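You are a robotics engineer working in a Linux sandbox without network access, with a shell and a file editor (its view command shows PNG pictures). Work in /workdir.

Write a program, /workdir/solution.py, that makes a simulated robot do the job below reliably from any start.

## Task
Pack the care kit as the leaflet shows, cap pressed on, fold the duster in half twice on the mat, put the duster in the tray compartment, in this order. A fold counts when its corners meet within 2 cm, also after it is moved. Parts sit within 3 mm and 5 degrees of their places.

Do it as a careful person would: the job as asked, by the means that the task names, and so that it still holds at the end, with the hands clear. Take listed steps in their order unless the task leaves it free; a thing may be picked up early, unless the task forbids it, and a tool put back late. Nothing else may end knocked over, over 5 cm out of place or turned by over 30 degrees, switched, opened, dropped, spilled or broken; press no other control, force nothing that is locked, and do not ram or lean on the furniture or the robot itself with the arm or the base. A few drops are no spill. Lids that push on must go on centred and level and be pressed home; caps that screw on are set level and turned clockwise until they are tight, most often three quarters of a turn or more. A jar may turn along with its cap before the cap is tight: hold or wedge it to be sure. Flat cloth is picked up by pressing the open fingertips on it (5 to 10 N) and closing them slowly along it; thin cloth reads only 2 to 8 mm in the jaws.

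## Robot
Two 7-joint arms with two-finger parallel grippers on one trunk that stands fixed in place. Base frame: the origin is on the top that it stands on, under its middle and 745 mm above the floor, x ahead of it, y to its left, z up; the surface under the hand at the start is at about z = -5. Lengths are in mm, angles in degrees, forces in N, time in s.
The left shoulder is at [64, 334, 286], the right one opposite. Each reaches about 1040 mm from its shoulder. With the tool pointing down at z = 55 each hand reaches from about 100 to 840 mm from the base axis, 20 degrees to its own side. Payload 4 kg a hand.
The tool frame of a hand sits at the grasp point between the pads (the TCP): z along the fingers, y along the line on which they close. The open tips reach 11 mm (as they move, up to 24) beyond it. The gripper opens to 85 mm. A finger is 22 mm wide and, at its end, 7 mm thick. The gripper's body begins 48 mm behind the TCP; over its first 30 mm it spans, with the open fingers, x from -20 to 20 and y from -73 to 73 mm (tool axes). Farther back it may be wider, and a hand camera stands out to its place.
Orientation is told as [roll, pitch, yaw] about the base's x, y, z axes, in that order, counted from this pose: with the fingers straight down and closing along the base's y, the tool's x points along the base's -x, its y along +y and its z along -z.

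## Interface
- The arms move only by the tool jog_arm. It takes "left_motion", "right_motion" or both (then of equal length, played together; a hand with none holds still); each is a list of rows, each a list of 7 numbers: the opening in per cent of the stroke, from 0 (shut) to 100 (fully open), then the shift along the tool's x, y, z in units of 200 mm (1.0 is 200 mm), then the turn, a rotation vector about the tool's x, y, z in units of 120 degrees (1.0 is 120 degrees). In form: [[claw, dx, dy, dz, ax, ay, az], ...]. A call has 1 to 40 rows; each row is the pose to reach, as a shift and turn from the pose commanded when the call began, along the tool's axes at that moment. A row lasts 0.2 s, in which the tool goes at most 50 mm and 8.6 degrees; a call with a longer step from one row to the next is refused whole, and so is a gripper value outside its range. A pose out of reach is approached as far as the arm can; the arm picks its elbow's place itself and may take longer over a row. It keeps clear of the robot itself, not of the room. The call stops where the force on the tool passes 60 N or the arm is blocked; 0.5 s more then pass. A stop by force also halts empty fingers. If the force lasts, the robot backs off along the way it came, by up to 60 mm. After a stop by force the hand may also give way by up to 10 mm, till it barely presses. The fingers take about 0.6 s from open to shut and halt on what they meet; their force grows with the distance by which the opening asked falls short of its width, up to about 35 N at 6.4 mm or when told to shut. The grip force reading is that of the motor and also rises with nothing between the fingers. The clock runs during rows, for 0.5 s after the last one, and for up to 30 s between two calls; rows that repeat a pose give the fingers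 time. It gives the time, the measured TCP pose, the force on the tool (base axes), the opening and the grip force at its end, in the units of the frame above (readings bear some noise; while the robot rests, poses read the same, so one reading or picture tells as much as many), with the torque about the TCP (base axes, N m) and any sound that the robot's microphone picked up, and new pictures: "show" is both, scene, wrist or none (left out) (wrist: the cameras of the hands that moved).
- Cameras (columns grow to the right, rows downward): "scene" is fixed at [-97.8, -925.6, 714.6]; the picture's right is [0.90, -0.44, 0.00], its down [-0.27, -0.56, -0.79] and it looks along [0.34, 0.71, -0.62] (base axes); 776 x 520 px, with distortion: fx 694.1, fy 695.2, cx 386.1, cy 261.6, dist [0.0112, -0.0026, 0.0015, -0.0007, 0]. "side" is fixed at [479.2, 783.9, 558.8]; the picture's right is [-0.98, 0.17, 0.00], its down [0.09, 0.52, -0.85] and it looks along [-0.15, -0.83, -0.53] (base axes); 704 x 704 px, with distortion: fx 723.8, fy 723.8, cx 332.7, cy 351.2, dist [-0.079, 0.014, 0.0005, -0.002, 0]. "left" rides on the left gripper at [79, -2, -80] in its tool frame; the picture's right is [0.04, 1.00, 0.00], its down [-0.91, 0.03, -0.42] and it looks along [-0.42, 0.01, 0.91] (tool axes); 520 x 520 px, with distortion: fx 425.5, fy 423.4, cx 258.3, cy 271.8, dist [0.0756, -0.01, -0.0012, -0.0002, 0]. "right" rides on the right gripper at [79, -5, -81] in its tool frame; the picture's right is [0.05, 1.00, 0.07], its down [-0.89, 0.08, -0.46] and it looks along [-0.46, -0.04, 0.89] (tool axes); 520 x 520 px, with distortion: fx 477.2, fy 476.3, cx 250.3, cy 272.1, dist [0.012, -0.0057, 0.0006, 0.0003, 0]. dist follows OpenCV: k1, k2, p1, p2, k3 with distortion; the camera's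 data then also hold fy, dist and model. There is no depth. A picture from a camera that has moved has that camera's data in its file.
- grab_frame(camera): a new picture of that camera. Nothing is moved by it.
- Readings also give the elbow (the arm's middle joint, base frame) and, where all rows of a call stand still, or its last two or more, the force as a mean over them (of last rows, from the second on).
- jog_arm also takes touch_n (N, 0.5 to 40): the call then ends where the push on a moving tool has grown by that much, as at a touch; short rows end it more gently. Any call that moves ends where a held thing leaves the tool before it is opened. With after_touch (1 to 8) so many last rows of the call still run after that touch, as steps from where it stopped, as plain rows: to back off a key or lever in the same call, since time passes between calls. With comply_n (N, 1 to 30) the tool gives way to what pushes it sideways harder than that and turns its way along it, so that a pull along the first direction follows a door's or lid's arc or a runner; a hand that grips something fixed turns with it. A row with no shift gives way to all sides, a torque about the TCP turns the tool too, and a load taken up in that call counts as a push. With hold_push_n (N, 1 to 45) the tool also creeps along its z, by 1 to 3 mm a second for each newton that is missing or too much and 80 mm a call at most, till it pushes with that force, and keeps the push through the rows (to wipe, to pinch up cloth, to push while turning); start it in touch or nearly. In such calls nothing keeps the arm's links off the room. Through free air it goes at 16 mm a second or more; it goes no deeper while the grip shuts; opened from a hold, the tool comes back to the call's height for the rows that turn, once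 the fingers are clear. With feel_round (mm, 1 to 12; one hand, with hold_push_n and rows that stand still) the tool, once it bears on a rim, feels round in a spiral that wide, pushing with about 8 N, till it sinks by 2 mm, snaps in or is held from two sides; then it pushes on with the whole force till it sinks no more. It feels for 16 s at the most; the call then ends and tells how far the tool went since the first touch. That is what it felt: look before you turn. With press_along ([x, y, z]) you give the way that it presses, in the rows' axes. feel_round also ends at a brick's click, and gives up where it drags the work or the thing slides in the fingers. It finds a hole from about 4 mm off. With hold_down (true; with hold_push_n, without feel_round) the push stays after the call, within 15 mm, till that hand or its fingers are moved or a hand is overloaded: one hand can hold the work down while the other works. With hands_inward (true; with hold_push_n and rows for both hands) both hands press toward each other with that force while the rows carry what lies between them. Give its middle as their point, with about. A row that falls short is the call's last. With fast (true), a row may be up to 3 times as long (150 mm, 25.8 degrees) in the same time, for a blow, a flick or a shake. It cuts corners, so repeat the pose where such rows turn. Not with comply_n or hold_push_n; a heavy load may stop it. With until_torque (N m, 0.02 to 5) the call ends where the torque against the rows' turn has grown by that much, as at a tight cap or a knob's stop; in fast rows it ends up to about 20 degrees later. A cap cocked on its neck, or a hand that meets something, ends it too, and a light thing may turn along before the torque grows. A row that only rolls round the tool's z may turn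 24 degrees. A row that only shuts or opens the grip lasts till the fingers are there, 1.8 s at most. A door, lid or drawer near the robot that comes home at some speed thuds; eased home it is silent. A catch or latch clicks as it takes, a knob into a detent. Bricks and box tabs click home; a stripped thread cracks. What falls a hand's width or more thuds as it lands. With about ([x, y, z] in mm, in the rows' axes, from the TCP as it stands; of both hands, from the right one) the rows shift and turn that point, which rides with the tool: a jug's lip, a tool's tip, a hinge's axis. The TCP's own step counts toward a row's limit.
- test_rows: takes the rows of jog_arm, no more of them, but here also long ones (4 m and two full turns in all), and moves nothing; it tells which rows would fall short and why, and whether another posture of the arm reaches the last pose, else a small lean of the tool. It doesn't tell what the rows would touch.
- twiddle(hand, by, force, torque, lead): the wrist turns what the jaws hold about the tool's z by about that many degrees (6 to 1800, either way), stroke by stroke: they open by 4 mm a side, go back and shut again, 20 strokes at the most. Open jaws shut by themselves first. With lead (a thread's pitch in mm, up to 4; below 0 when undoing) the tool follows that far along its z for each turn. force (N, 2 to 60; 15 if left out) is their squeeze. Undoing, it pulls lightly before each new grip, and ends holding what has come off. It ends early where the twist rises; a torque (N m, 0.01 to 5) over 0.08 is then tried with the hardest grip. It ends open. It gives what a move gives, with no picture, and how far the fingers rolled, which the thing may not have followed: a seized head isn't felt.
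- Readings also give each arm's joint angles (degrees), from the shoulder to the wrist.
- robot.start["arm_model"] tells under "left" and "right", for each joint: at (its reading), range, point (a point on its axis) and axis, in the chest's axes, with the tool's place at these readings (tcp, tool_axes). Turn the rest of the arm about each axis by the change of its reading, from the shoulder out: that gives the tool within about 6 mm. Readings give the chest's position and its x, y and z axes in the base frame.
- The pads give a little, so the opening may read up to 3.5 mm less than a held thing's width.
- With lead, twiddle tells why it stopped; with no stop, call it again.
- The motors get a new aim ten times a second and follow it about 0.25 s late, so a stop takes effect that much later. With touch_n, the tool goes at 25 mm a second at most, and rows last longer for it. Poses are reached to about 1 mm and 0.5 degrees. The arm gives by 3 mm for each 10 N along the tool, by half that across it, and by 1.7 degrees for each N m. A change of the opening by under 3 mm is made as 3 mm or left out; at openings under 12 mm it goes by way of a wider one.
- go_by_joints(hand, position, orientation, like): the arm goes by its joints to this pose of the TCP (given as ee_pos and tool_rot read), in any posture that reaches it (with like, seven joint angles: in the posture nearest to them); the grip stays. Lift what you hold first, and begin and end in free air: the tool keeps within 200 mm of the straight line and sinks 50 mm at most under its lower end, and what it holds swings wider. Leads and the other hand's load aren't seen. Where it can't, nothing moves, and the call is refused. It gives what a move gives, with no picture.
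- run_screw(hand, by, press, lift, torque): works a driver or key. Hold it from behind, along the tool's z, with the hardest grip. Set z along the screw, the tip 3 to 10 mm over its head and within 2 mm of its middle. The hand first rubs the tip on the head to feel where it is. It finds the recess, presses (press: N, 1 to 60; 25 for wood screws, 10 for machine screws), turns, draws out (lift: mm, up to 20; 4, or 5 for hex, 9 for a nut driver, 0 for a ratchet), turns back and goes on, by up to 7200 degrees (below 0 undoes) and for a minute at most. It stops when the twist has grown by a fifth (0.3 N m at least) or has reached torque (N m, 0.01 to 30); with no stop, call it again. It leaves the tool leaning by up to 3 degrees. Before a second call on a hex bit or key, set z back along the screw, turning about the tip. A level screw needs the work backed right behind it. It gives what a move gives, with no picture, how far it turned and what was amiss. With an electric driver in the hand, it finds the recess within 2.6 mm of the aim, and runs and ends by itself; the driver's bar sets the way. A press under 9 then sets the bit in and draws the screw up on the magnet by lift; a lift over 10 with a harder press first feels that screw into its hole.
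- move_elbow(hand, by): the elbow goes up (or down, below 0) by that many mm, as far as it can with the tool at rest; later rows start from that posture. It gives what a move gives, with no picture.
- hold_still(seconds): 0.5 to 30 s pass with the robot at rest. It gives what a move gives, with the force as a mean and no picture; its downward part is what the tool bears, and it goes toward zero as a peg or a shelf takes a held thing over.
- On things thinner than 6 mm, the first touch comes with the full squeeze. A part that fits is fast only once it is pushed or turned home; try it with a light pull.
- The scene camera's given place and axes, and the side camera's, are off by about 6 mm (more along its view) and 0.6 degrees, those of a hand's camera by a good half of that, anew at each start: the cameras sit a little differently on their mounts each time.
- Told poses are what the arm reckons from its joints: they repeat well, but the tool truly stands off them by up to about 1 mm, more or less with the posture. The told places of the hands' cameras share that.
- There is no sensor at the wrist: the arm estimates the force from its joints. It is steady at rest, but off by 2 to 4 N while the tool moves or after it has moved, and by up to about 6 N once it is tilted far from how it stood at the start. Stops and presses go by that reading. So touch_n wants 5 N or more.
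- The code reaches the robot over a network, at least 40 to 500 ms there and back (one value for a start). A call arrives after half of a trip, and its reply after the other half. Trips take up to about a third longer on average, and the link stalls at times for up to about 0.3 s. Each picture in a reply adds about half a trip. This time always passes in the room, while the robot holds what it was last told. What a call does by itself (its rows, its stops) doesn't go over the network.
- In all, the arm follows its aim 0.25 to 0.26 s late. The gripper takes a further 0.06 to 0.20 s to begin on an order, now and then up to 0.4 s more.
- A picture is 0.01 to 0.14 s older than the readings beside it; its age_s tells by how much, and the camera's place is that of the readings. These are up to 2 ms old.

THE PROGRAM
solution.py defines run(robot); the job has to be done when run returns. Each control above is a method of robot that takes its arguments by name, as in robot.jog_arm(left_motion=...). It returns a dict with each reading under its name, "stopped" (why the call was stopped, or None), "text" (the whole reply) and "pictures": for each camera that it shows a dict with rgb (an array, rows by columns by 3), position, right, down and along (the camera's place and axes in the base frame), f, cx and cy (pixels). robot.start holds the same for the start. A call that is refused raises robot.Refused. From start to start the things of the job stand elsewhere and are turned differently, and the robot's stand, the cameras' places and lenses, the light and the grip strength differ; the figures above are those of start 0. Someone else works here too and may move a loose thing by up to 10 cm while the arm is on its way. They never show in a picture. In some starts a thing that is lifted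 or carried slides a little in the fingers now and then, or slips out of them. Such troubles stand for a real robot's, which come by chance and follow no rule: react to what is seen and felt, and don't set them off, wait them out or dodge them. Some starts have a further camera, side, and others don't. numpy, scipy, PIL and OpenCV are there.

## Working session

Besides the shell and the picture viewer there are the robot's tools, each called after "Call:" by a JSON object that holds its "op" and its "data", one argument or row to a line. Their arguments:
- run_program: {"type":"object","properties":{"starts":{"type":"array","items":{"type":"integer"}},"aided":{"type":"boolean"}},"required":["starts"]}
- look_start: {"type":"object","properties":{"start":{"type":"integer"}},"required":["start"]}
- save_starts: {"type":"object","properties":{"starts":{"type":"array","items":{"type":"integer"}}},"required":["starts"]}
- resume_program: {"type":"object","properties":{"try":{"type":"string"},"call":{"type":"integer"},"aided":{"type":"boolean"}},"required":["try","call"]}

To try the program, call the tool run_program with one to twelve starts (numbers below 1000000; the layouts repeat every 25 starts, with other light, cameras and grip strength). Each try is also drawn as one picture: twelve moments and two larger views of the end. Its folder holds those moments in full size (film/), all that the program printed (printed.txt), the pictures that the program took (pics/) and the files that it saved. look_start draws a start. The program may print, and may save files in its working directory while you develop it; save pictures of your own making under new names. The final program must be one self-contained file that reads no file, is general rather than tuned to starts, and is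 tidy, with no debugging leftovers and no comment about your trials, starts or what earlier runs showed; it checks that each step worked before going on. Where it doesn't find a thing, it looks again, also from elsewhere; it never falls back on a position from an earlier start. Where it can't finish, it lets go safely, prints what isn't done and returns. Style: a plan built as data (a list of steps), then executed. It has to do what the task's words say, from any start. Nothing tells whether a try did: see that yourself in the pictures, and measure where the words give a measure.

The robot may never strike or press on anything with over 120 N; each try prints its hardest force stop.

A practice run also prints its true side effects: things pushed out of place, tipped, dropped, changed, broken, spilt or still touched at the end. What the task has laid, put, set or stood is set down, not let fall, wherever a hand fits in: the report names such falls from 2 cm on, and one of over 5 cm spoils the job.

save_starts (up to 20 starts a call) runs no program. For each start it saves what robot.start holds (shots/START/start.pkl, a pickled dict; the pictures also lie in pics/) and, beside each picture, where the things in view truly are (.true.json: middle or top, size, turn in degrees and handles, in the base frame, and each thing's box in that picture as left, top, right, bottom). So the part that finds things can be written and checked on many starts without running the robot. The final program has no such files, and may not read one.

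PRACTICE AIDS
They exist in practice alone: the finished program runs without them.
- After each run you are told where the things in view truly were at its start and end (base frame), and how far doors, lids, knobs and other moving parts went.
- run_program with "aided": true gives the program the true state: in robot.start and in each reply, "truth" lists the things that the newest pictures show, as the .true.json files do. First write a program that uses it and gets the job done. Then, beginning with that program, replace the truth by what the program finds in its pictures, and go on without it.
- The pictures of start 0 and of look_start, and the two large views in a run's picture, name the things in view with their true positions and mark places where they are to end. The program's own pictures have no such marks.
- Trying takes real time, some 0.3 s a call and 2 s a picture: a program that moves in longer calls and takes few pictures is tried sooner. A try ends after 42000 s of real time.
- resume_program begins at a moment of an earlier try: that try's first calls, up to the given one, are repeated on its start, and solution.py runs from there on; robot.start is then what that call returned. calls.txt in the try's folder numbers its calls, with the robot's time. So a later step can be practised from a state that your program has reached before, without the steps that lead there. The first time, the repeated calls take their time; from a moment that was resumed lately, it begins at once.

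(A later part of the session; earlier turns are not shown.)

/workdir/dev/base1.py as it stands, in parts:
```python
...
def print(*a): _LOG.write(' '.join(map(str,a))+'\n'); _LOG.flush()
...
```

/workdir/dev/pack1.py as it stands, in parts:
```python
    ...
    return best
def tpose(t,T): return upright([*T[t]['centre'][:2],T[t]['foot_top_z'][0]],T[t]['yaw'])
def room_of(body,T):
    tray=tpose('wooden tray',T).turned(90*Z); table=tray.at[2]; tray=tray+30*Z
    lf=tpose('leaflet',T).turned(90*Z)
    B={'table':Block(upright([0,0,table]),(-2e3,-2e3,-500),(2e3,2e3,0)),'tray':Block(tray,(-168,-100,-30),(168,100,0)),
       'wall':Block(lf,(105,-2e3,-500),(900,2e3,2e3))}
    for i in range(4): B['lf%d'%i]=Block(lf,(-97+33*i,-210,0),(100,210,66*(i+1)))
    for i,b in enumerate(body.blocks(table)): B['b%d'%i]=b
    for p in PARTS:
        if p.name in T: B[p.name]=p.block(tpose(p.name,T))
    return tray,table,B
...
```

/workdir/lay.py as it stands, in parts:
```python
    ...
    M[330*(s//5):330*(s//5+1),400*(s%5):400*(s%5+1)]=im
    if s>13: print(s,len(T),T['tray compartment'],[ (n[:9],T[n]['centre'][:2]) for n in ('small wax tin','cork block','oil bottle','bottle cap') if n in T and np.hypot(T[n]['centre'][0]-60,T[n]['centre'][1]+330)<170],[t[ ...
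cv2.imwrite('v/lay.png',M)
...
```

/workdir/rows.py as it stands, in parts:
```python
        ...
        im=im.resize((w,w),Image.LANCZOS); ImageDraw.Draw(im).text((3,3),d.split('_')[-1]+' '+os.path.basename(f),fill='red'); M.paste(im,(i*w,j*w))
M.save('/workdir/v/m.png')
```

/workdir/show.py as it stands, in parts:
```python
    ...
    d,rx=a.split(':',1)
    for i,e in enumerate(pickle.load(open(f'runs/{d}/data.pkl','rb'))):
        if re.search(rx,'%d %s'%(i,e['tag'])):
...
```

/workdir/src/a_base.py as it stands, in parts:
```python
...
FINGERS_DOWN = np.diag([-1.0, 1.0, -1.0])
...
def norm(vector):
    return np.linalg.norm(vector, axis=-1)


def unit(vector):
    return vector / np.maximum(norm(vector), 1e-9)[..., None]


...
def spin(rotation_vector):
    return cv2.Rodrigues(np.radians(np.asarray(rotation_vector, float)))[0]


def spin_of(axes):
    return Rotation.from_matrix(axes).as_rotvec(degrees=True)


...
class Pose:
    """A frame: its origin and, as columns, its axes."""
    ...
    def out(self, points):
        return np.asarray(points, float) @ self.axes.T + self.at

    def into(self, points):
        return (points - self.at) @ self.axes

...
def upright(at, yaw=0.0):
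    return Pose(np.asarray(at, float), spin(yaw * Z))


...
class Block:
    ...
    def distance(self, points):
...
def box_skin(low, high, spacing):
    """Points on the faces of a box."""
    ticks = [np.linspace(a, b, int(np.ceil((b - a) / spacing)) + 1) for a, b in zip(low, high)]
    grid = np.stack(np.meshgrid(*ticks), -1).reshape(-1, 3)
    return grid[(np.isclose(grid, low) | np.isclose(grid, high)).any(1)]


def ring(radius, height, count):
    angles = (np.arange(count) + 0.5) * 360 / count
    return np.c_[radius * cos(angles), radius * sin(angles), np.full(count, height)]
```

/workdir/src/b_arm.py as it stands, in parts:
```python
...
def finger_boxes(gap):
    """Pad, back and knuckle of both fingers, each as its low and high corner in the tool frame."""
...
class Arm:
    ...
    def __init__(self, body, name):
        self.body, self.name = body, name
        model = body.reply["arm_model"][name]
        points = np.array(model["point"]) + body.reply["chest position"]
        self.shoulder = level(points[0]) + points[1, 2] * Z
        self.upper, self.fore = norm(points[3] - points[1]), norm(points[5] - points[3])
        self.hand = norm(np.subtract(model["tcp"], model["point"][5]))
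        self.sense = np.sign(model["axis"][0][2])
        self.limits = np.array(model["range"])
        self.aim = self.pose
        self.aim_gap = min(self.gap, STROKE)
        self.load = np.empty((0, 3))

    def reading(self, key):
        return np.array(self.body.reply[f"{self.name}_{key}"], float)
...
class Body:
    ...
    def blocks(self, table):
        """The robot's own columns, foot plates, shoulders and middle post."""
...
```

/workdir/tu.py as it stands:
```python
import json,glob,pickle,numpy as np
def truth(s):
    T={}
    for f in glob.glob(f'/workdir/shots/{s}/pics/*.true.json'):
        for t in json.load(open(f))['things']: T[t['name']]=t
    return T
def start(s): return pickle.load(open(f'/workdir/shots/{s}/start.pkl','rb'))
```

```bash
cd /workdir && python3 - <<'E'
from tu import *
import os,collections
print(collections.Counter((c,p.get('model'),p['rgb'].shape,len(p.get('dist',[]))) for s in os.listdir('shots') for c,p in start(s)['pictures'].items() if c in('left','right')))
print(sorted(round(start(s)['pictures']['right']['f']) for s in os.listdir('shots')))
print(sorted(round(start(s)['pictures']['right']['dist'][0],2) for s in os.listdir('shots')))
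E
cat > src/c_see.py <<'E'
# ---------------------------------------------------------------------------------------------
# Seeing
# ---------------------------------------------------------------------------------------------

def sample(image, pixels):
    """The image's values at pixels of any array shape; zero outside it."""
    flat = pixels.reshape(-1, 2).astype(np.float32)
    padded = np.resize(flat, (-(-max(len(flat), 1) // 512), 512, 2))
    values = cv2.remap(image, padded, None, cv2.INTER_LINEAR)
    return values.reshape(-1, *image.shape[2:])[:len(flat)].reshape(pixels.shape[:-1] + image.shape[2:])


def blur(image, sigma):
    return cv2.GaussianBlur(image, (0, 0), sigma)


def sharpness(slope, brightness):
    """From 0 to 1, how surely a change of colour from pixel to pixel is an edge."""
    return slope ** 2 / (slope ** 2 + (1.5 + 0.02 * brightness) ** 2)


class View:
    """A hand camera's picture. It shares the arm's correction of where that camera sits."""

    def __init__(self, arm, picture):
        self.arm, self.tool = arm, arm.pose
        self.rgb = picture["rgb"].astype(np.float32)
        axes = np.transpose([picture["right"], picture["down"], picture["along"]])
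        self.told = Pose(np.array(picture["position"]), Rotation.from_matrix(axes).as_matrix())
        self.focal = np.array([picture["f"], picture.get("fy", picture["f"])])
        self.middle = np.array([picture["cx"], picture["cy"]])
        self.lens = picture.get("dist", np.zeros(5))
        self.free = np.zeros(self.rgb.shape[:2], np.float32)
        self.free[3:-3, 3:-3] = 1
        for low, high in finger_boxes(arm.gap):
            corners = self.tool.out(box_skin(np.subtract(low, 1.2), np.add(high, 1.2), 100))
            cv2.fillConvexPoly(self.free, cv2.convexHull(self.project(corners).astype(np.int32)), 0)

    @property
    def camera(self):
        return self.told @ self.arm.camera_error

    def project(self, points):
        local = self.camera.into(points)
        x, y = (local[..., axis] / np.maximum(local[..., 2], 1) for axis in (0, 1))
        k1, k2, p1, p2, k3 = self.lens
        r2 = np.minimum(x * x + y * y, 1.5)
        gain = 1 + r2 * (k1 + r2 * (k2 + r2 * k3)) + 2 * np.clip(p1 * y + p2 * x, -0.1, 0.1)
        return np.stack([x * gain + p2 * r2, y * gain + p1 * r2], -1) * self.focal + self.middle

    def sees(self, points, blocks=()):
        """Which points are in the picture and hidden neither by the fingers nor by the blocks."""
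        seen = sample(self.free, self.project(points)) > 0.99
        if len(blocks):
            rays = points + np.arange(2, 150, 5)[:, None, None] * unit(self.camera.at - points)
            for block in blocks:
                seen &= block.distance(rays).min(0) > 1.5
        return seen

    def edges(self, points, tangents, reach, rough=False):
        """Seek the edge across each outline point: the direction sought, the offset and its weight.

        The edge of a rough thing is sought in a wide band, and also where its speckles begin.
        """
        pixels = self.project(points)
        along = unit(self.project(points + 0.5 * tangents) - pixels)
        across = along[:, ::-1] * [1, -1]
        offsets = np.arange(-reach - 1, reach + 1.1, 0.5)
        band = np.linspace(-1, 1, 15 if rough else 3)
        half_band = 5 * self.focal[0] / norm(points - self.camera.at)[:, None] if rough else 1.2
        patch = sample(self.rgb, pixels + offsets[:, None, None] * across
                       + band[:, None, None, None] * half_band * along)
        colours = patch.mean(0)
        brightness = colours.mean(-1)[2:-2]
        if rough:
            colours = np.dstack([colours, 4 * np.minimum(patch.mean(-1).std(0), 0.12 * brightness.mean())])
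        slope = norm(colours[4:] + colours[3:-1] - colours[1:-3] - colours[:-4]) / 3
        offsets = offsets[2:-2, None]
        crest = (slope[1:-1] >= slope[2:]) & (slope[1:-1] >= slope[:-2])
        sure = sharpness(slope, brightness)
        merit = crest * (sure * slope ** 0.3 * np.exp(-(offsets / reach) ** 2))[1:-1]
        best, each = merit.argmax(0) + 1, np.arange(len(points))
        before, peak, after = (slope[best + step, each] for step in (-1, 0, 1))
        between = np.clip(0.25 * (after - before) / np.maximum(2 * peak - before - after, 1e-6), -0.3, 0.3)
        return across, offsets[best, 0] + between, sure[best, each] * crest[best - 1, each]

    def match(self, shape, pose, reach, blocks=()):
        """The points of a shape's outline that show, in its own frame, and the edges near them."""
        points, tangents = shape.outline(pose.into(self.camera.at))
        seen = self.sees(pose.out(points), blocks)
        if not seen.any():
            return points[:0], np.empty((0, 2)), np.empty(0), np.empty(0)
        return points[seen], *self.edges(pose.out(points[seen]), tangents[seen] @ pose.axes.T, reach, shape.rough)


def support(shape, pose, views, blocks=()):
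    """From 0 to 1, how much of a shape's outline at this pose lies on edges in the views."""
    hits = [weights * np.exp(-(offsets / 1.8) ** 4)
            for _, _, offsets, weights in (view.match(shape, pose, 4, blocks) for view in views)]
    return np.concatenate(hits).sum() / max(sum(map(len, hits)), 12)


def fit(shape, pose, views, give, blocks=(), reaches=(10, 6, 4, 3), camera_give=(0,) * 6):
    """Move a shape until its outline lies on the edges in the views.

    The gives tell how far it, and the camera on the hand, may shift along and turn about their axes.
    """
    scale = np.r_[give, camera_give].astype(float)
    loose, arm = scale > 0, views[0].arm
    camera_error, amounts = arm.camera_error, np.zeros(loose.sum())

    def placed(amounts):
        change = np.zeros(12)
        change[loose] = amounts * scale[loose]
        arm.camera_error = camera_error @ Pose(change[6:9], spin(change[9:]))
        return pose @ Pose(change[:3], spin(change[3:6]))

    def misses(amounts, targets):
        now = placed(amounts)
        return np.concatenate([0.5 * amounts] + [
            weights * ((view.project(now.out(points)) * across).sum(1) - marks)
            for view, points, across, marks, weights in targets])

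    for reach in reaches:
        now, targets = placed(amounts), []
        for view in views:
            points, across, offsets, weights = view.match(shape, now, reach, blocks)
            marks = (view.project(now.out(points)) * across).sum(1) + offsets
            targets.append((view, points, across, marks, weights))
        amounts = least_squares(misses, amounts, args=(targets,), loss="cauchy", f_scale=reach / 5, max_nfev=12).x
    return placed(amounts)


def line_outline(start, end, spacing, margin=0.0):
    """Points along a line, short of its ends by the margin, and their tangents."""
    start, end = np.asarray(start, float), np.asarray(end, float)
    length = norm(end - start) - 2 * margin
    count = max(round(length / spacing), 1)
    tangents = np.tile(unit(end - start), (count, 1))
    return start + tangents * (margin + length * (np.arange(count)[:, None] + 0.5) / count), tangents


def joined(outlines):
    return tuple(np.vstack(column) for column in zip(*outlines))


def rectangle_outline(x, y, half_x, half_y, spacing):
    corners = np.array([[1, 1, 0], [-1, 1, 0], [-1, -1, 0], [1, -1, 0]]) * [half_x, half_y, 0] + [x, y, 0]
    return joined(line_outline(corners[index - 1], corners[index], spacing) for index in range(4))


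def circle_outline(x, y, z, radius, count):
    spokes = ring(1.0, 0.0, count)
    return radius * spokes + [x, y, z], np.cross(Z, spokes)


class Flat:
    """A shape that is known by lines in one plane."""
    rough = False

    def __init__(self, *outlines):
        self.points, self.tangents = joined(outlines)

    def outline(self, _eye):
        return self.points, self.tangents


E
python3 - <<'E'
s=open('/workdir/src/b_arm.py').read()
s=s.replace("        self.load = np.empty((0, 3))\n","        self.load = np.empty((0, 3))\n        self.camera_error = upright(np.zeros(3))\n")
open('/workdir/src/b_arm.py','w').write(s)
E
cat > ds.py <<'E'
import sys,pickle,glob,time; sys.path.insert(0,'/workdir')
for f in sorted(glob.glob('/workdir/src/[a-z]_*.py')): exec(compile(open(f).read(),f,'exec'))
np.set_printoptions(precision=2,suppress=True,linewidth=170)
class FA:
    def __init__(s): s.camera_error=upright(np.zeros(3)); s.name='right'
RUNS=sorted(glob.glob('/workdir/runs/032_*'),key=lambda d:int(d.split('start')[1]))
def load(d,cal=True,only=None):
    a=FA(); o=[]; T={}
    if cal: a.camera_error=Pose(*pickle.load(open(d+'/cal.pkl','rb'))['cam'])
    for e in pickle.load(open(d+'/data.pkl','rb')):
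        T={**T,**{t['name']:t for t in e['truth'] or []}}
        if e['hand']!='right' or (only and not e['tag'].startswith(only)): continue
        r=e['reply']; a.pose=Pose(np.array(r['right_ee_pos']),Rotation.from_euler('xyz',r['right_tool_rot'],degrees=True).as_matrix()@FINGERS_DOWN); a.gap=r['right_finger_gap']
        v=View(a,{**e['pic'],'rgb':cv2.imdecode(e['pic']['rgb'],1)}); v.tag=e['tag']; v.T=T; v.e=e; o.append(v)
    return o
def ttray(T): t=T['wooden tray']; return upright([*t['centre'][:2],t['foot_top_z'][1]],t['yaw']+90)
def tpose(T,n): t=T[n]; return upright([*t['centre'][:2],t['foot_top_z'][0]],t['yaw'])
def draw(v,items,size=None,crop=None,blocks=(),text=''):
    im=v.rgb[...,::-1].copy(); k=1; o=np.zeros(2)
    if crop is not None:
        c=v.project(crop[0]); r=crop[1]*v.focal[0]/norm(v.camera.at-crop[0]); k=size/2/r; o=c-r
    elif size: k=size/520
    size=size or 520
    im=cv2.warpAffine(im,np.array([[k,0,-k*o[0]],[0,k,-k*o[1]]]),(size,size),flags=cv2.INTER_CUBIC); im=np.clip(im*min(2,230/max(1,np.percentile(im,99))),0,255).astype(np.uint8)
    for j,(shape,pose) in enumerate(items):
        P=shape.outline(pose.into(v.camera.at))[0]; P=pose.out(P); P=P[v.sees(P,blocks)]
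        for p in (v.project(P)-o)*k: cv2.circle(im,tuple((p*8).astype(int)),8,[(255,0,255),(0,255,0),(255,255,0),(0,0,255)][j%4],-1,cv2.LINE_AA,3)
    cv2.putText(im,text,(2,12),0,.42,(0,0,255),1); return im
def save(o,cols):
    o=list(o)
    while len(o)%cols: o.append(o[0]*0)
    cv2.imwrite('/workdir/v/m.png',np.vstack([np.hstack(o[i:i+cols]) for i in range(0,len(o),cols)]))
E
cat > /tmp/h.py <<'E'
exec(open('/workdir/ds.py').read())
G={'out':[0,0,168,100],'comp':[70,0,89,91],'cork':[-56,-2.4,15.65,23.3],'tin':[-66,60.5,25.6],'bot':[-60,-65.5,16.6],'white':[-130,-69,7.6],'wal':[-130,-23,7.6],'bee':[-130,23,7.6],'br':[-130,69,8.6]}
def one(g): return rectangle_outline(*g,14 if g[2]>50 else 5) if len(g)==4 else circle_outline(g[0],g[1],0,g[2],24 if g[2]>10 else 12)
D=[(d,load(d,False,'tray')) for d in RUNS]
for it in range(3):
    sh=Flat(*map(one,G.values())); res={k:[] for k in G}
    for d,V in D:
        V[0].arm.camera_error=upright(np.zeros(3)); t=ttray(V[0].T)
        p=fit(sh,t,V,(10,10,10,0,0,3),reaches=(14,10,6,3,2),camera_give=(3,3,3,.4,.4,.4)); c=V[0].arm.camera_error
        pickle.dump({'cam':(c.at,c.axes),'tray':(p.at,p.axes)},open(d+'/cal.pkl','wb'))
        if it==2: print(d[-8:],p.at-t.at,round(p.yaw-t.yaw,2),c.at,spin_of(c.axes),round(support(sh,p,V),2),'single',np.round([norm((fit(sh,p,[v],(10,10,10,0,0,3),reaches=(4,2)).out([-90,0,0])-p.out([-90,0,0]))) for v in V],1))
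        for v in V:
            q=fit(sh,p,[v],(3,3,3,1,1,1),reaches=(3,2))
            for k,g in G.items():
                f=Flat(one(g)); seen=v.sees(q.out(f.points))
                if seen.mean()<.45: continue
                ac,of,w=v.edges(q.out(f.points[seen]),f.tangents[seen]@q.axes.T,3); m=(v.project(q.out(f.points[seen]))*ac).sum(1)+of
                def F(x):
                    P=f.points[seen]-[*g[:2],0]; sc=1+np.array([x[2]/g[2],x[-1]/g[-1],0]); return np.r_[w*((v.project(q.out(P*sc+[g[0]+x[0],g[1]+x[1],0]))*ac).sum(1)-m),x*.3]
                res[k].append(least_squares(F,np.zeros(len(g)),loss='cauchy',f_scale=.5).x)
    for k in G: G[k]=(np.array(G[k])+(np.median(res[k],0) if k!='out' else 0)).tolist()
for k in G: print(k,np.array(G[k]),np.median(res[k],0),np.std(res[k],0))
E
time python3 /tmp/h.py
```

```text
Counter({('right', 'radial', (520, 520, 3), 5): 35, ('left', 'radial', (520, 520, 3), 5): 35})
[420, 431, 432, 432, 434, 437, 439, 444, 450, 451, 452, 459, 464, 465, 467, 469, 470, 477, 478, 479, 481, 482, 483, 490, 490, 490, 494, 496, 496, 497, 498, 502, 506, 510, 516]
[np.float64(0.0), np.float64(0.0), np.float64(0.01), np.float64(0.01), np.float64(0.01), np.float64(0.01), np.float64(0.01), np.float64(0.02), np.float64(0.02), np.float64(0.02), np.float64(0.02), np.float64(0.03), np.float64(0.03), np.float64(0.03), np.float64(0.04), np.float64(0.04), np.float64(0.04), np.float64(0.04), np.float64(0.04), np.float64(0.05), np.float64(0.05), np.float64(0.05), np.float64(0.05), np.float64(0.06), np.float64(0.06), np.float64(0.06), np.float64(0.06), np.float64(0.06), np.float64(0.07), np.float64(0.07), np.float64(0.07), np.float64(0.07), np.float64(0.08), np.float64(0.08), np.float64(0.08)]Traceback (most recent call last):
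  File "/tmp/h.py", line 4, in <module>
    D=[(d,load(d,False,'tray')) for d in RUNS]
          ~~~~^^^^^^^^^^^^^^^^
  File "<string>", line 13, in load
KeyError: 'right_ee_pos'

real	0m0.758s
user	0m0.668s
sys	0m0.143s
```

```bash
cd /workdir && ls && cat src/a_base.py && cat src/b_arm.py
```

```text
dev
ds.py
lay.py
lg.sh
mk.sh
mkids.py
mont.py
pics
rows.py
runs
seq.py
shots
show.py
solution.py
src
start0
truth_all.txt
tu.py
v
"""Pack the care kit, fold the duster twice on the mat and lay it in the tray's compartment.

Lengths are in mm, angles in degrees and forces in N. The frames of the tray and of the mat have
x pointing away from the robot, y to its left and z up.
"""
from dataclasses import dataclass
from functools import lru_cache
from itertools import product

import cv2
import numpy as np
from scipy.optimize import least_squares
from scipy.spatial.transform import Rotation

X, Y, Z = np.eye(3)
FINGERS_DOWN = np.diag([-1.0, 1.0, -1.0])


class Trouble(Exception):
    """A step did not work out."""


# ---------------------------------------------------------------------------------------------
# Geometry
# ---------------------------------------------------------------------------------------------

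def norm(vector):
    return np.linalg.norm(vector, axis=-1)


def unit(vector):
    return vector / np.maximum(norm(vector), 1e-9)[..., None]


def level(vector):
    return vector * [1, 1, 0]


def bearing(vector):
    return np.degrees(np.arctan2(vector[1], vector[0]))


def wrap(angle, period=360):
    return (angle + period / 2) % period - period / 2


def sin(angle):
    return np.sin(np.radians(angle))


def cos(angle):
    return np.cos(np.radians(angle))


def spin(rotation_vector):
    return cv2.Rodrigues(np.radians(np.asarray(rotation_vector, float)))[0]


def spin_of(axes):
    return Rotation.from_matrix(axes).as_rotvec(degrees=True)


def hand_axes(yaw, pitch=0.0):
    """Tool axes with the fingers down, tipped about their closing line (camera up if above 0)."""
    return spin(yaw * Z) @ spin(pitch * Y) @ FINGERS_DOWN


@dataclass(frozen=True)
class Pose:
    """A frame: its origin and, as columns, its axes."""
    at: np.ndarray
    axes: np.ndarray

    def __matmul__(self, other):
        return Pose(self.out(other.at), self.axes @ other.axes)

    def __add__(self, shift):
        return Pose(self.at + shift, self.axes)

    def out(self, points):
        return np.asarray(points, float) @ self.axes.T + self.at

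    def into(self, points):
        return (points - self.at) @ self.axes

    def inverse(self):
        return Pose(-self.at @ self.axes, self.axes.T)

    def turned(self, rotation_vector):
        return Pose(self.at, spin(rotation_vector) @ self.axes)

    def toward(self, other, share):
        return Pose(self.at + share * (other.at - self.at),
                    self.axes @ spin(share * spin_of(self.axes.T @ other.axes)))

    @property
    def yaw(self):
        return bearing(self.axes[:, 0])


def upright(at, yaw=0.0):
    return Pose(np.asarray(at, float), spin(yaw * Z))


@dataclass(frozen=True)
class Block:
    """A box that the hands keep clear of; its edges along z are rounded."""
    pose: Pose
    low: tuple
    high: tuple
    rounding: float = 0.0

    def distance(self, points):
        local = self.pose.into(points)
        beyond = np.maximum(self.low - local, local - self.high)
        across = beyond[..., :2] + self.rounding
        side = norm(np.maximum(across, 0)) + np.minimum(across.max(-1), 0) - self.rounding
        end = beyond[..., 2]
        return np.hypot(np.maximum(side, 0), np.maximum(end, 0)) + np.minimum(np.maximum(side, end), 0)


def pillar(at, radius, bottom, top):
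    return Block(upright(level(at)), (-radius, -radius, bottom), (radius, radius, top), radius)


def box_skin(low, high, spacing):
    """Points on the faces of a box."""
    ticks = [np.linspace(a, b, int(np.ceil((b - a) / spacing)) + 1) for a, b in zip(low, high)]
    grid = np.stack(np.meshgrid(*ticks), -1).reshape(-1, 3)
    return grid[(np.isclose(grid, low) | np.isclose(grid, high)).any(1)]


def ring(radius, height, count):
    angles = (np.arange(count) + 0.5) * 360 / count
    return np.c_[radius * cos(angles), radius * sin(angles), np.full(count, height)]


# ---------------------------------------------------------------------------------------------
# The arms
# ---------------------------------------------------------------------------------------------

STROKE = 85.0
PAD_HALF_WIDTH = 11.0


def tip_reach(gap):
    """How far the fingertips stand beyond the TCP; they swing on a linkage."""
    return np.sqrt(57.1 ** 2 - (gap / 2 - 5) ** 2) - 32.6


def finger_boxes(gap):
    """Pad, back and knuckle of both fingers, each as its low and high corner in the tool frame."""
    inner, tip = gap / 2, tip_reach(gap)
    boxes = [((-11, inner, tip - 40), (11, inner + 7.5, tip)),
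             ((-11, inner + 7, tip - 40), (11, inner + 14, tip - 6)),
             ((-16, inner, tip - 70), (16, inner + 31, tip - 39))]
    return boxes + [((a[0], -b[1], a[2]), (b[0], -a[1], b[2])) for a, b in boxes]


@lru_cache(None)
def hand_skin(gap):
    """Points on the fingers, linkage, palm, counterweight, cameras and wrist, in the tool frame."""
    linkage = 64 + gap / 8
    boxes = [((-10, -linkage, -90), (10, linkage, -50)), ((-20, -42, -100), (20, 42, -48)),
             ((-55, -16, -119), (-30, 16, -82)), ((63, -13, -115), (97, 13, -83)),
             ((35, -46, -165), (80, 46, -142))]
    return np.vstack([box_skin(*box, 8) for box in finger_boxes(gap)]
                     + [box_skin(*box, 16) for box in boxes]
                     + [ring(39 if z > -260 else 55, z, 14) for z in range(-100, -350, -20)])


class Arm:
    """One arm: its readings, and its kinematics with the elbow straight above the reach."""

    def __init__(self, body, name):
        self.body, self.name = body, name
        model = body.reply["arm_model"][name]
        points = np.array(model["point"]) + body.reply["chest position"]
        self.shoulder = level(points[0]) + points[1, 2] * Z
        self.upper, self.fore = norm(points[3] - points[1]), norm(points[5] - points[3])
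        self.hand = norm(np.subtract(model["tcp"], model["point"][5]))
        self.sense = np.sign(model["axis"][0][2])
        self.limits = np.array(model["range"])
        self.aim = self.pose
        self.aim_gap = min(self.gap, STROKE)
        self.load = np.empty((0, 3))
        self.camera_error = upright(np.zeros(3))

    def reading(self, key):
        return np.array(self.body.reply[f"{self.name}_{key}"], float)

    @property
    def pose(self):
        turn = Rotation.from_euler("xyz", self.reading("tool_rot"), degrees=True)
        return Pose(self.reading("ee_pos"), turn.as_matrix() @ FINGERS_DOWN)

    @property
    def gap(self):
        return float(self.reading("finger_gap"))

    def joints_for(self, pose):
        wrist = pose.at - self.hand * pose.axes[:, 2] - self.shoulder
        stretch = (wrist @ wrist - self.upper ** 2 - self.fore ** 2) / (2 * self.upper * self.fore)
        elbow = np.degrees(np.arccos(np.clip(stretch, -1, 1)))
        lift = bearing([wrist[2], norm(wrist[:2])]) - bearing(
            [self.upper + self.fore * cos(elbow), self.fore * sin(elbow)])
        rest = (spin(bearing(wrist) * Z) @ spin((lift + elbow) * Y)).T @ pose.axes * [-1, -1, 1]
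        twist = wrap(bearing(rest[:, 2]), 180)
        rest = spin(-twist * Z) @ rest
        bend, roll = bearing([rest[2, 2], rest[0, 2]]), bearing([rest[1, 1], rest[1, 0]])
        return np.array([self.sense * bearing(wrist), lift, 0, elbow,
                         -self.sense * twist, bend, -self.sense * roll])

    def pose_for(self, joints):
        twists = joints[::2] * self.sense * [1, -1, -1, -1]
        at, axes = self.shoulder, np.eye(3)
        for twist, bend, length in zip(twists, joints[1::2], (self.upper, self.fore, self.hand)):
            axes = axes @ spin(twist * Z) @ spin(bend * Y)
            at = at + length * axes[:, 2]
        return Pose(at, axes @ spin(twists[3] * Z) * [-1, -1, 1])

    def slack(self, pose):
        """Degrees left to the nearest joint limit; a nearly straight elbow counts as one."""
        joints = self.joints_for(pose)
        return min((joints - self.limits[:, 0]).min(), (self.limits[:, 1] - joints).min(),
                   (joints[3] - 14) / 2)

    def move(self, *waypoints, **options):
        return self.body.move({self: waypoints}, **options)

    def set_gap(self, gap, rows=2):
        self.move((self.aim, gap), rows=rows, dwell=1)

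    def settle(self, pose):
        """Go to a pose nearby and take out what the joints' friction leaves over."""
        for _ in range(4):
            self.aim = self.pose
            self.move(pose, step=20, dwell=1)
            if norm(self.pose.at - pose.at) < 0.3:
                break

    def swing(self, pose):
        """Go to a pose by the joints, in the planned posture."""
        angles = Rotation.from_matrix(pose.axes @ FINGERS_DOWN).as_euler("xyz", degrees=True)
        reply = self.body.call("go_by_joints", hand=self.name, position=pose.at.tolist(),
                               orientation=angles.tolist(), like=self.joints_for(pose).tolist())
        self.aim = self.pose if reply["stopped"] else pose
        if reply["stopped"]:
            raise Trouble(f"the {self.name} arm was stopped: {reply['stopped']}")

    def clearance(self, poses, blocks, gap=None, load=None):
        """The least distance from the hand and its load, at these poses, to the blocks."""
        skin = np.vstack([hand_skin(round(self.aim_gap if gap is None else gap)),
                          self.load if load is None else load])
        points = np.vstack([pose.out(skin) for pose in poses])
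        coarse = points[::12]
        near = [block for block in blocks if block.distance(coarse).min() < 90]
        return min([block.distance(points).min() for block in near], default=50.0)

    def raised(self, pose, height, radius):
        """The pose moved up to a height and out from the arm's column, where it is short of them."""
        outward = level(pose.at - self.shoulder)
        return pose + max(0, height - pose.at[2]) * Z + max(0, radius - norm(outward)) * unit(outward)

    def route(self, goal, blocks):
        """The lowest chain of joint moves to the goal that stays clear of the blocks."""
        start, here = self.pose, self.reading("joint angles")
        wanted = min(20, self.clearance([start, goal], blocks) - 2)
        floor = min(start.at[2], goal.at[2])
        routes = [[goal]]
        for rise, radius in product((0, 40, 80, 130, 200, 280), (0, 200, 320)):
            first, last = (self.raised(pose, floor + rise, radius) for pose in (start, goal))
            vias = [via for via, end in ((first, start), (last, goal)) if norm(via.at - end.at) > 5]
            if vias and all(self.slack(via) > 0 for via in vias):
                routes.append(vias + [goal])
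        best, widest = None, min(3, wanted)
        for route in routes:
            stops = [here] + [self.joints_for(pose) for pose in route]
            path = [self.pose_for(joints) for a, b in zip(stops, stops[1:])
                    for joints in np.linspace(a, b, int(np.abs((b - a) * [3, 3, 2, 3, 1, 2, 0.7]).max() / 6) + 3)]
            room = self.clearance(path, blocks)
            if room >= wanted:
                return route
            if room > widest:
                best, widest = route, room
        if best is None:
            raise Trouble(f"the {self.name} arm has no clear way")
        return best

    def travel(self, goal, blocks):
        for pose in self.route(goal, blocks):
            self.swing(pose)

    def look(self):
        return self.body.look(self)


class Body:
    """The robot: both arms, their cameras and the latest readings."""

    def __init__(self, robot):
        self.robot, self.reply = robot, robot.start
        self.left, self.right = Arm(self, "left"), Arm(self, "right")

    def call(self, control, **arguments):
        try:
            self.reply = getattr(self.robot, control)(**arguments)
        except self.robot.Refused as refusal:
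            raise Trouble(f"{control} was refused: {refusal}") from None
        return self.reply

    def move(self, paths, step=40.0, rows=1, dwell=0, **options):
        """Lead hands together along straight lines through waypoints: poses or (pose, gap) pairs.

        Each leg takes at least so many rows, of at most one step each. Tells whether all were run.
        """
        tracks = {arm: [(arm.aim, arm.aim_gap)] for arm in paths}
        for ends in zip(*paths.values()):
            legs = [(track, *track[-1], *(end if isinstance(end, tuple) else (end, track[-1][1])))
                    for track, end in zip(tracks.values(), ends)]
            count = int(np.ceil(max(max(rows, norm(b.at - a.at) / step, norm(spin_of(a.axes.T @ b.axes)) / 8)
                                    for _, a, _, b, _ in legs)))
            for track, a, gap_a, b, gap_b in legs:
                track += [(a.toward(b, share), gap_a + share * (gap_b - gap_a))
                          for share in np.arange(1, count + 1) / count]
        tracks = {arm: track[1:] + track[-1:] * dwell for arm, track in tracks.items()}
        for first in range(0, max(map(len, tracks.values())), 40):
            motions = {}
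            for arm, track in tracks.items():
                batch, back = track[first:first + 40], arm.aim.inverse()
                motions[f"{arm.name}_motion"] = [
                    np.r_[np.clip(100 * gap / STROKE, 0, 100), (back @ pose).at / 200,
                          spin_of((back @ pose).axes) / 120].tolist() for pose, gap in batch]
                arm.aim, arm.aim_gap = batch[-1]
            reply = self.call("jog_arm", **motions, **options)
            cut_short = bool(reply["stopped"]) or "out of reach" in reply["text"]
            if cut_short or "hold_push_n" in options:
                for arm in paths:
                    arm.aim = arm.pose
            if cut_short:
                return False
        return True

    def look(self, arm):
        return self.robot.grab_frame(camera=arm.name)["pictures"][arm.name]

    def blocks(self, table):
        """The robot's own columns, foot plates, shoulders and middle post."""
        blocks = [pillar(np.zeros(3), 47, table, 400), Block(upright(np.zeros(3)), (-80, -25, 60), (80, 25, 135))]
        for arm in (self.left, self.right):
            blocks += [pillar(arm.shoulder, 48, table, 330), pillar(arm.shoulder, 75, 190, 335),
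                       Block(upright(level(arm.shoulder)), (-56, -56, table), (56, 56, 1))]
        return blocks
```

```bash
cd /workdir && cat src/c_see.py && cat mk.sh dev/hooks.py
```

```text
# ---------------------------------------------------------------------------------------------
# Seeing
# ---------------------------------------------------------------------------------------------

def sample(image, pixels):
    """The image's values at pixels of any array shape; zero outside it."""
    flat = pixels.reshape(-1, 2).astype(np.float32)
    padded = np.resize(flat, (-(-max(len(flat), 1) // 512), 512, 2))
    values = cv2.remap(image, padded, None, cv2.INTER_LINEAR)
    return values.reshape(-1, *image.shape[2:])[:len(flat)].reshape(pixels.shape[:-1] + image.shape[2:])


def blur(image, sigma):
    return cv2.GaussianBlur(image, (0, 0), sigma)


def sharpness(slope, brightness):
    """From 0 to 1, how surely a change of colour from pixel to pixel is an edge."""
    return slope ** 2 / (slope ** 2 + (1.5 + 0.02 * brightness) ** 2)


class View:
    """A hand camera's picture. It shares the arm's correction of where that camera sits."""

    def __init__(self, arm, picture):
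        self.arm, self.tool = arm, arm.pose
        self.rgb = picture["rgb"].astype(np.float32)
        axes = np.transpose([picture["right"], picture["down"], picture["along"]])
        self.told = Pose(np.array(picture["position"]), Rotation.from_matrix(axes).as_matrix())
        self.focal = np.array([picture["f"], picture.get("fy", picture["f"])])
        self.middle = np.array([picture["cx"], picture["cy"]])
        self.lens = picture.get("dist", np.zeros(5))
        self.free = np.zeros(self.rgb.shape[:2], np.float32)
        self.free[3:-3, 3:-3] = 1
        for low, high in finger_boxes(arm.gap):
            corners = self.tool.out(box_skin(np.subtract(low, 1.2), np.add(high, 1.2), 100))
            cv2.fillConvexPoly(self.free, cv2.convexHull(self.project(corners).astype(np.int32)), 0)

    @property
    def camera(self):
        return self.told @ self.arm.camera_error

    def project(self, points):
        local = self.camera.into(points)
        x, y = (local[..., axis] / np.maximum(local[..., 2], 1) for axis in (0, 1))
        k1, k2, p1, p2, k3 = self.lens
        r2 = np.minimum(x * x + y * y, 1.5)
        gain = 1 + r2 * (k1 + r2 * (k2 + r2 * k3)) + 2 * np.clip(p1 * y + p2 * x, -0.1, 0.1)
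        return np.stack([x * gain + p2 * r2, y * gain + p1 * r2], -1) * self.focal + self.middle

    def sees(self, points, blocks=()):
        """Which points are in the picture and hidden neither by the fingers nor by the blocks."""
        seen = sample(self.free, self.project(points)) > 0.99
        if len(blocks):
            rays = points + np.arange(2, 150, 5)[:, None, None] * unit(self.camera.at - points)
            for block in blocks:
                seen &= block.distance(rays).min(0) > 1.5
        return seen

    def edges(self, points, tangents, reach, rough=False):
        """Seek the edge across each outline point: the direction sought, the offset and its weight.

        The edge of a rough thing is sought in a wide band, and also where its speckles begin.
        """
        pixels = self.project(points)
        along = unit(self.project(points + 0.5 * tangents) - pixels)
        across = along[:, ::-1] * [1, -1]
        offsets = np.arange(-reach - 1, reach + 1.1, 0.5)
        band = np.linspace(-1, 1, 15 if rough else 3)
        half_band = 5 * self.focal[0] / norm(points - self.camera.at)[:, None] if rough else 1.2
        patch = sample(self.rgb, pixels + offsets[:, None, None] * across
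                       + band[:, None, None, None] * half_band * along)
        colours = patch.mean(0)
        brightness = colours.mean(-1)[2:-2]
        if rough:
            colours = np.dstack([colours, 4 * np.minimum(patch.mean(-1).std(0), 0.12 * brightness.mean())])
        slope = norm(colours[4:] + colours[3:-1] - colours[1:-3] - colours[:-4]) / 3
        offsets = offsets[2:-2, None]
        crest = (slope[1:-1] >= slope[2:]) & (slope[1:-1] >= slope[:-2])
        sure = sharpness(slope, brightness)
        merit = crest * (sure * slope ** 0.3 * np.exp(-(offsets / reach) ** 2))[1:-1]
        best, each = merit.argmax(0) + 1, np.arange(len(points))
        before, peak, after = (slope[best + step, each] for step in (-1, 0, 1))
        between = np.clip(0.25 * (after - before) / np.maximum(2 * peak - before - after, 1e-6), -0.3, 0.3)
        return across, offsets[best, 0] + between, sure[best, each] * crest[best - 1, each]

    def match(self, shape, pose, reach, blocks=()):
        """The points of a shape's outline that show, in its own frame, and the edges near them."""
        points, tangents = shape.outline(pose.into(self.camera.at))
        seen = self.sees(pose.out(points), blocks)
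        if not seen.any():
            return points[:0], np.empty((0, 2)), np.empty(0), np.empty(0)
        return points[seen], *self.edges(pose.out(points[seen]), tangents[seen] @ pose.axes.T, reach, shape.rough)


def support(shape, pose, views, blocks=()):
    """From 0 to 1, how much of a shape's outline at this pose lies on edges in the views."""
    hits = [weights * np.exp(-(offsets / 1.8) ** 4)
            for _, _, offsets, weights in (view.match(shape, pose, 4, blocks) for view in views)]
    return np.concatenate(hits).sum() / max(sum(map(len, hits)), 12)


def fit(shape, pose, views, give, blocks=(), reaches=(10, 6, 4, 3), camera_give=(0,) * 6):
    """Move a shape until its outline lies on the edges in the views.

    The gives tell how far it, and the camera on the hand, may shift along and turn about their axes.
    """
    scale = np.r_[give, camera_give].astype(float)
    loose, arm = scale > 0, views[0].arm
    camera_error, amounts = arm.camera_error, np.zeros(loose.sum())

    def placed(amounts):
        change = np.zeros(12)
        change[loose] = amounts * scale[loose]
        arm.camera_error = camera_error @ Pose(change[6:9], spin(change[9:]))
        return pose @ Pose(change[:3], spin(change[3:6]))

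    def misses(amounts, targets):
        now = placed(amounts)
        return np.concatenate([0.5 * amounts] + [
            weights * ((view.project(now.out(points)) * across).sum(1) - marks)
            for view, points, across, marks, weights in targets])

    for reach in reaches:
        now, targets = placed(amounts), []
        for view in views:
            points, across, offsets, weights = view.match(shape, now, reach, blocks)
            marks = (view.project(now.out(points)) * across).sum(1) + offsets
            targets.append((view, points, across, marks, weights))
        amounts = least_squares(misses, amounts, args=(targets,), loss="cauchy", f_scale=reach / 5, max_nfev=12).x
    return placed(amounts)


def line_outline(start, end, spacing, margin=0.0):
    """Points along a line, short of its ends by the margin, and their tangents."""
    start, end = np.asarray(start, float), np.asarray(end, float)
    length = norm(end - start) - 2 * margin
    count = max(round(length / spacing), 1)
    tangents = np.tile(unit(end - start), (count, 1))
    return start + tangents * (margin + length * (np.arange(count)[:, None] + 0.5) / count), tangents


def joined(outlines):
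    return tuple(np.vstack(column) for column in zip(*outlines))


def rectangle_outline(x, y, half_x, half_y, spacing):
    corners = np.array([[1, 1, 0], [-1, 1, 0], [-1, -1, 0], [1, -1, 0]]) * [half_x, half_y, 0] + [x, y, 0]
    return joined(line_outline(corners[index - 1], corners[index], spacing) for index in range(4))


def circle_outline(x, y, z, radius, count):
    spokes = ring(1.0, 0.0, count)
    return radius * spokes + [x, y, z], np.cross(Z, spokes)


class Flat:
    """A shape that is known by lines in one plane."""
    rough = False

    def __init__(self, *outlines):
        self.points, self.tangents = joined(outlines)

    def outline(self, _eye):
        return self.points, self.tangents


#!/bin/bash
# mk.sh files... : builds solution.py with the arm model embedded (for resumes)
cd /workdir; cat "$@" > solution.py
python3 - <<'F'
import pickle,sys; sys.path.insert(0,'/workdir')
from tu import *
open('/workdir/solution.py','a').write('AM=%r\n'%pickle.dumps(start(0)['arm_model']).hex())
F

# ---- dev hooks
import pickle, time
_LOG=open('log.txt','w')
def log(*a): _LOG.write(' '.join(str(np.round(x,1).tolist()) if isinstance(x,(np.ndarray,float)) else str(x) for x in a)+'\n'); _LOG.flush()
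TRUTH={}
_call=Body.call
def _logged(self,control,**k):
    try: r=_call(self,control,**k)
    except Trouble as e: log('REFUSED',e); raise
    Body.n=getattr(Body,'n',0)+1
    extra=[l[:200] for l in r['text'].split('\n') if not l.startswith(('left_','right_','chest','t:','picture')) and 'joints allow' not in l]
    for h in ('left','right'):
        if h+'_motion' in k or k.get('hand')==h:
            log('#%d t%.1f'%(Body.n,r['t']),control[:3],h[0],{a:b for a,b in k.items() if a in('touch_n','hold_push_n','feel_round','comply_n')} or '',r[h+'_ee_pos'],r[h+'_tool_rot'],'F',r[h+'_force'],'gap',r[h+'_finger_gap'],r[h+'_finger_force'],'q',[round(x) for x in r[h+'_joint angles']],extra or '')
    return r
Body.call=_logged
class Spy:
    def __init__(s,r):
        s._r=r
        if 'arm_model' not in r.start: r.start['arm_model']=pickle.loads(bytes.fromhex(AM))
        for t in r.start.get('truth',[]): TRUTH[t['name']]=t
    def __getattr__(s,k): return getattr(s._r,k)
    def grab_frame(s,camera):
        r=s._r.grab_frame(camera=camera); Body.n=getattr(Body,'n',0)+1
        for t in r.get('truth',[]):
            o=TRUTH.get(t['name']); TRUTH[t['name']]=t
        Spy.last=r
        log('#%d PIC'%Body.n,camera,getattr(Spy,'tag',''))
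        return r
```

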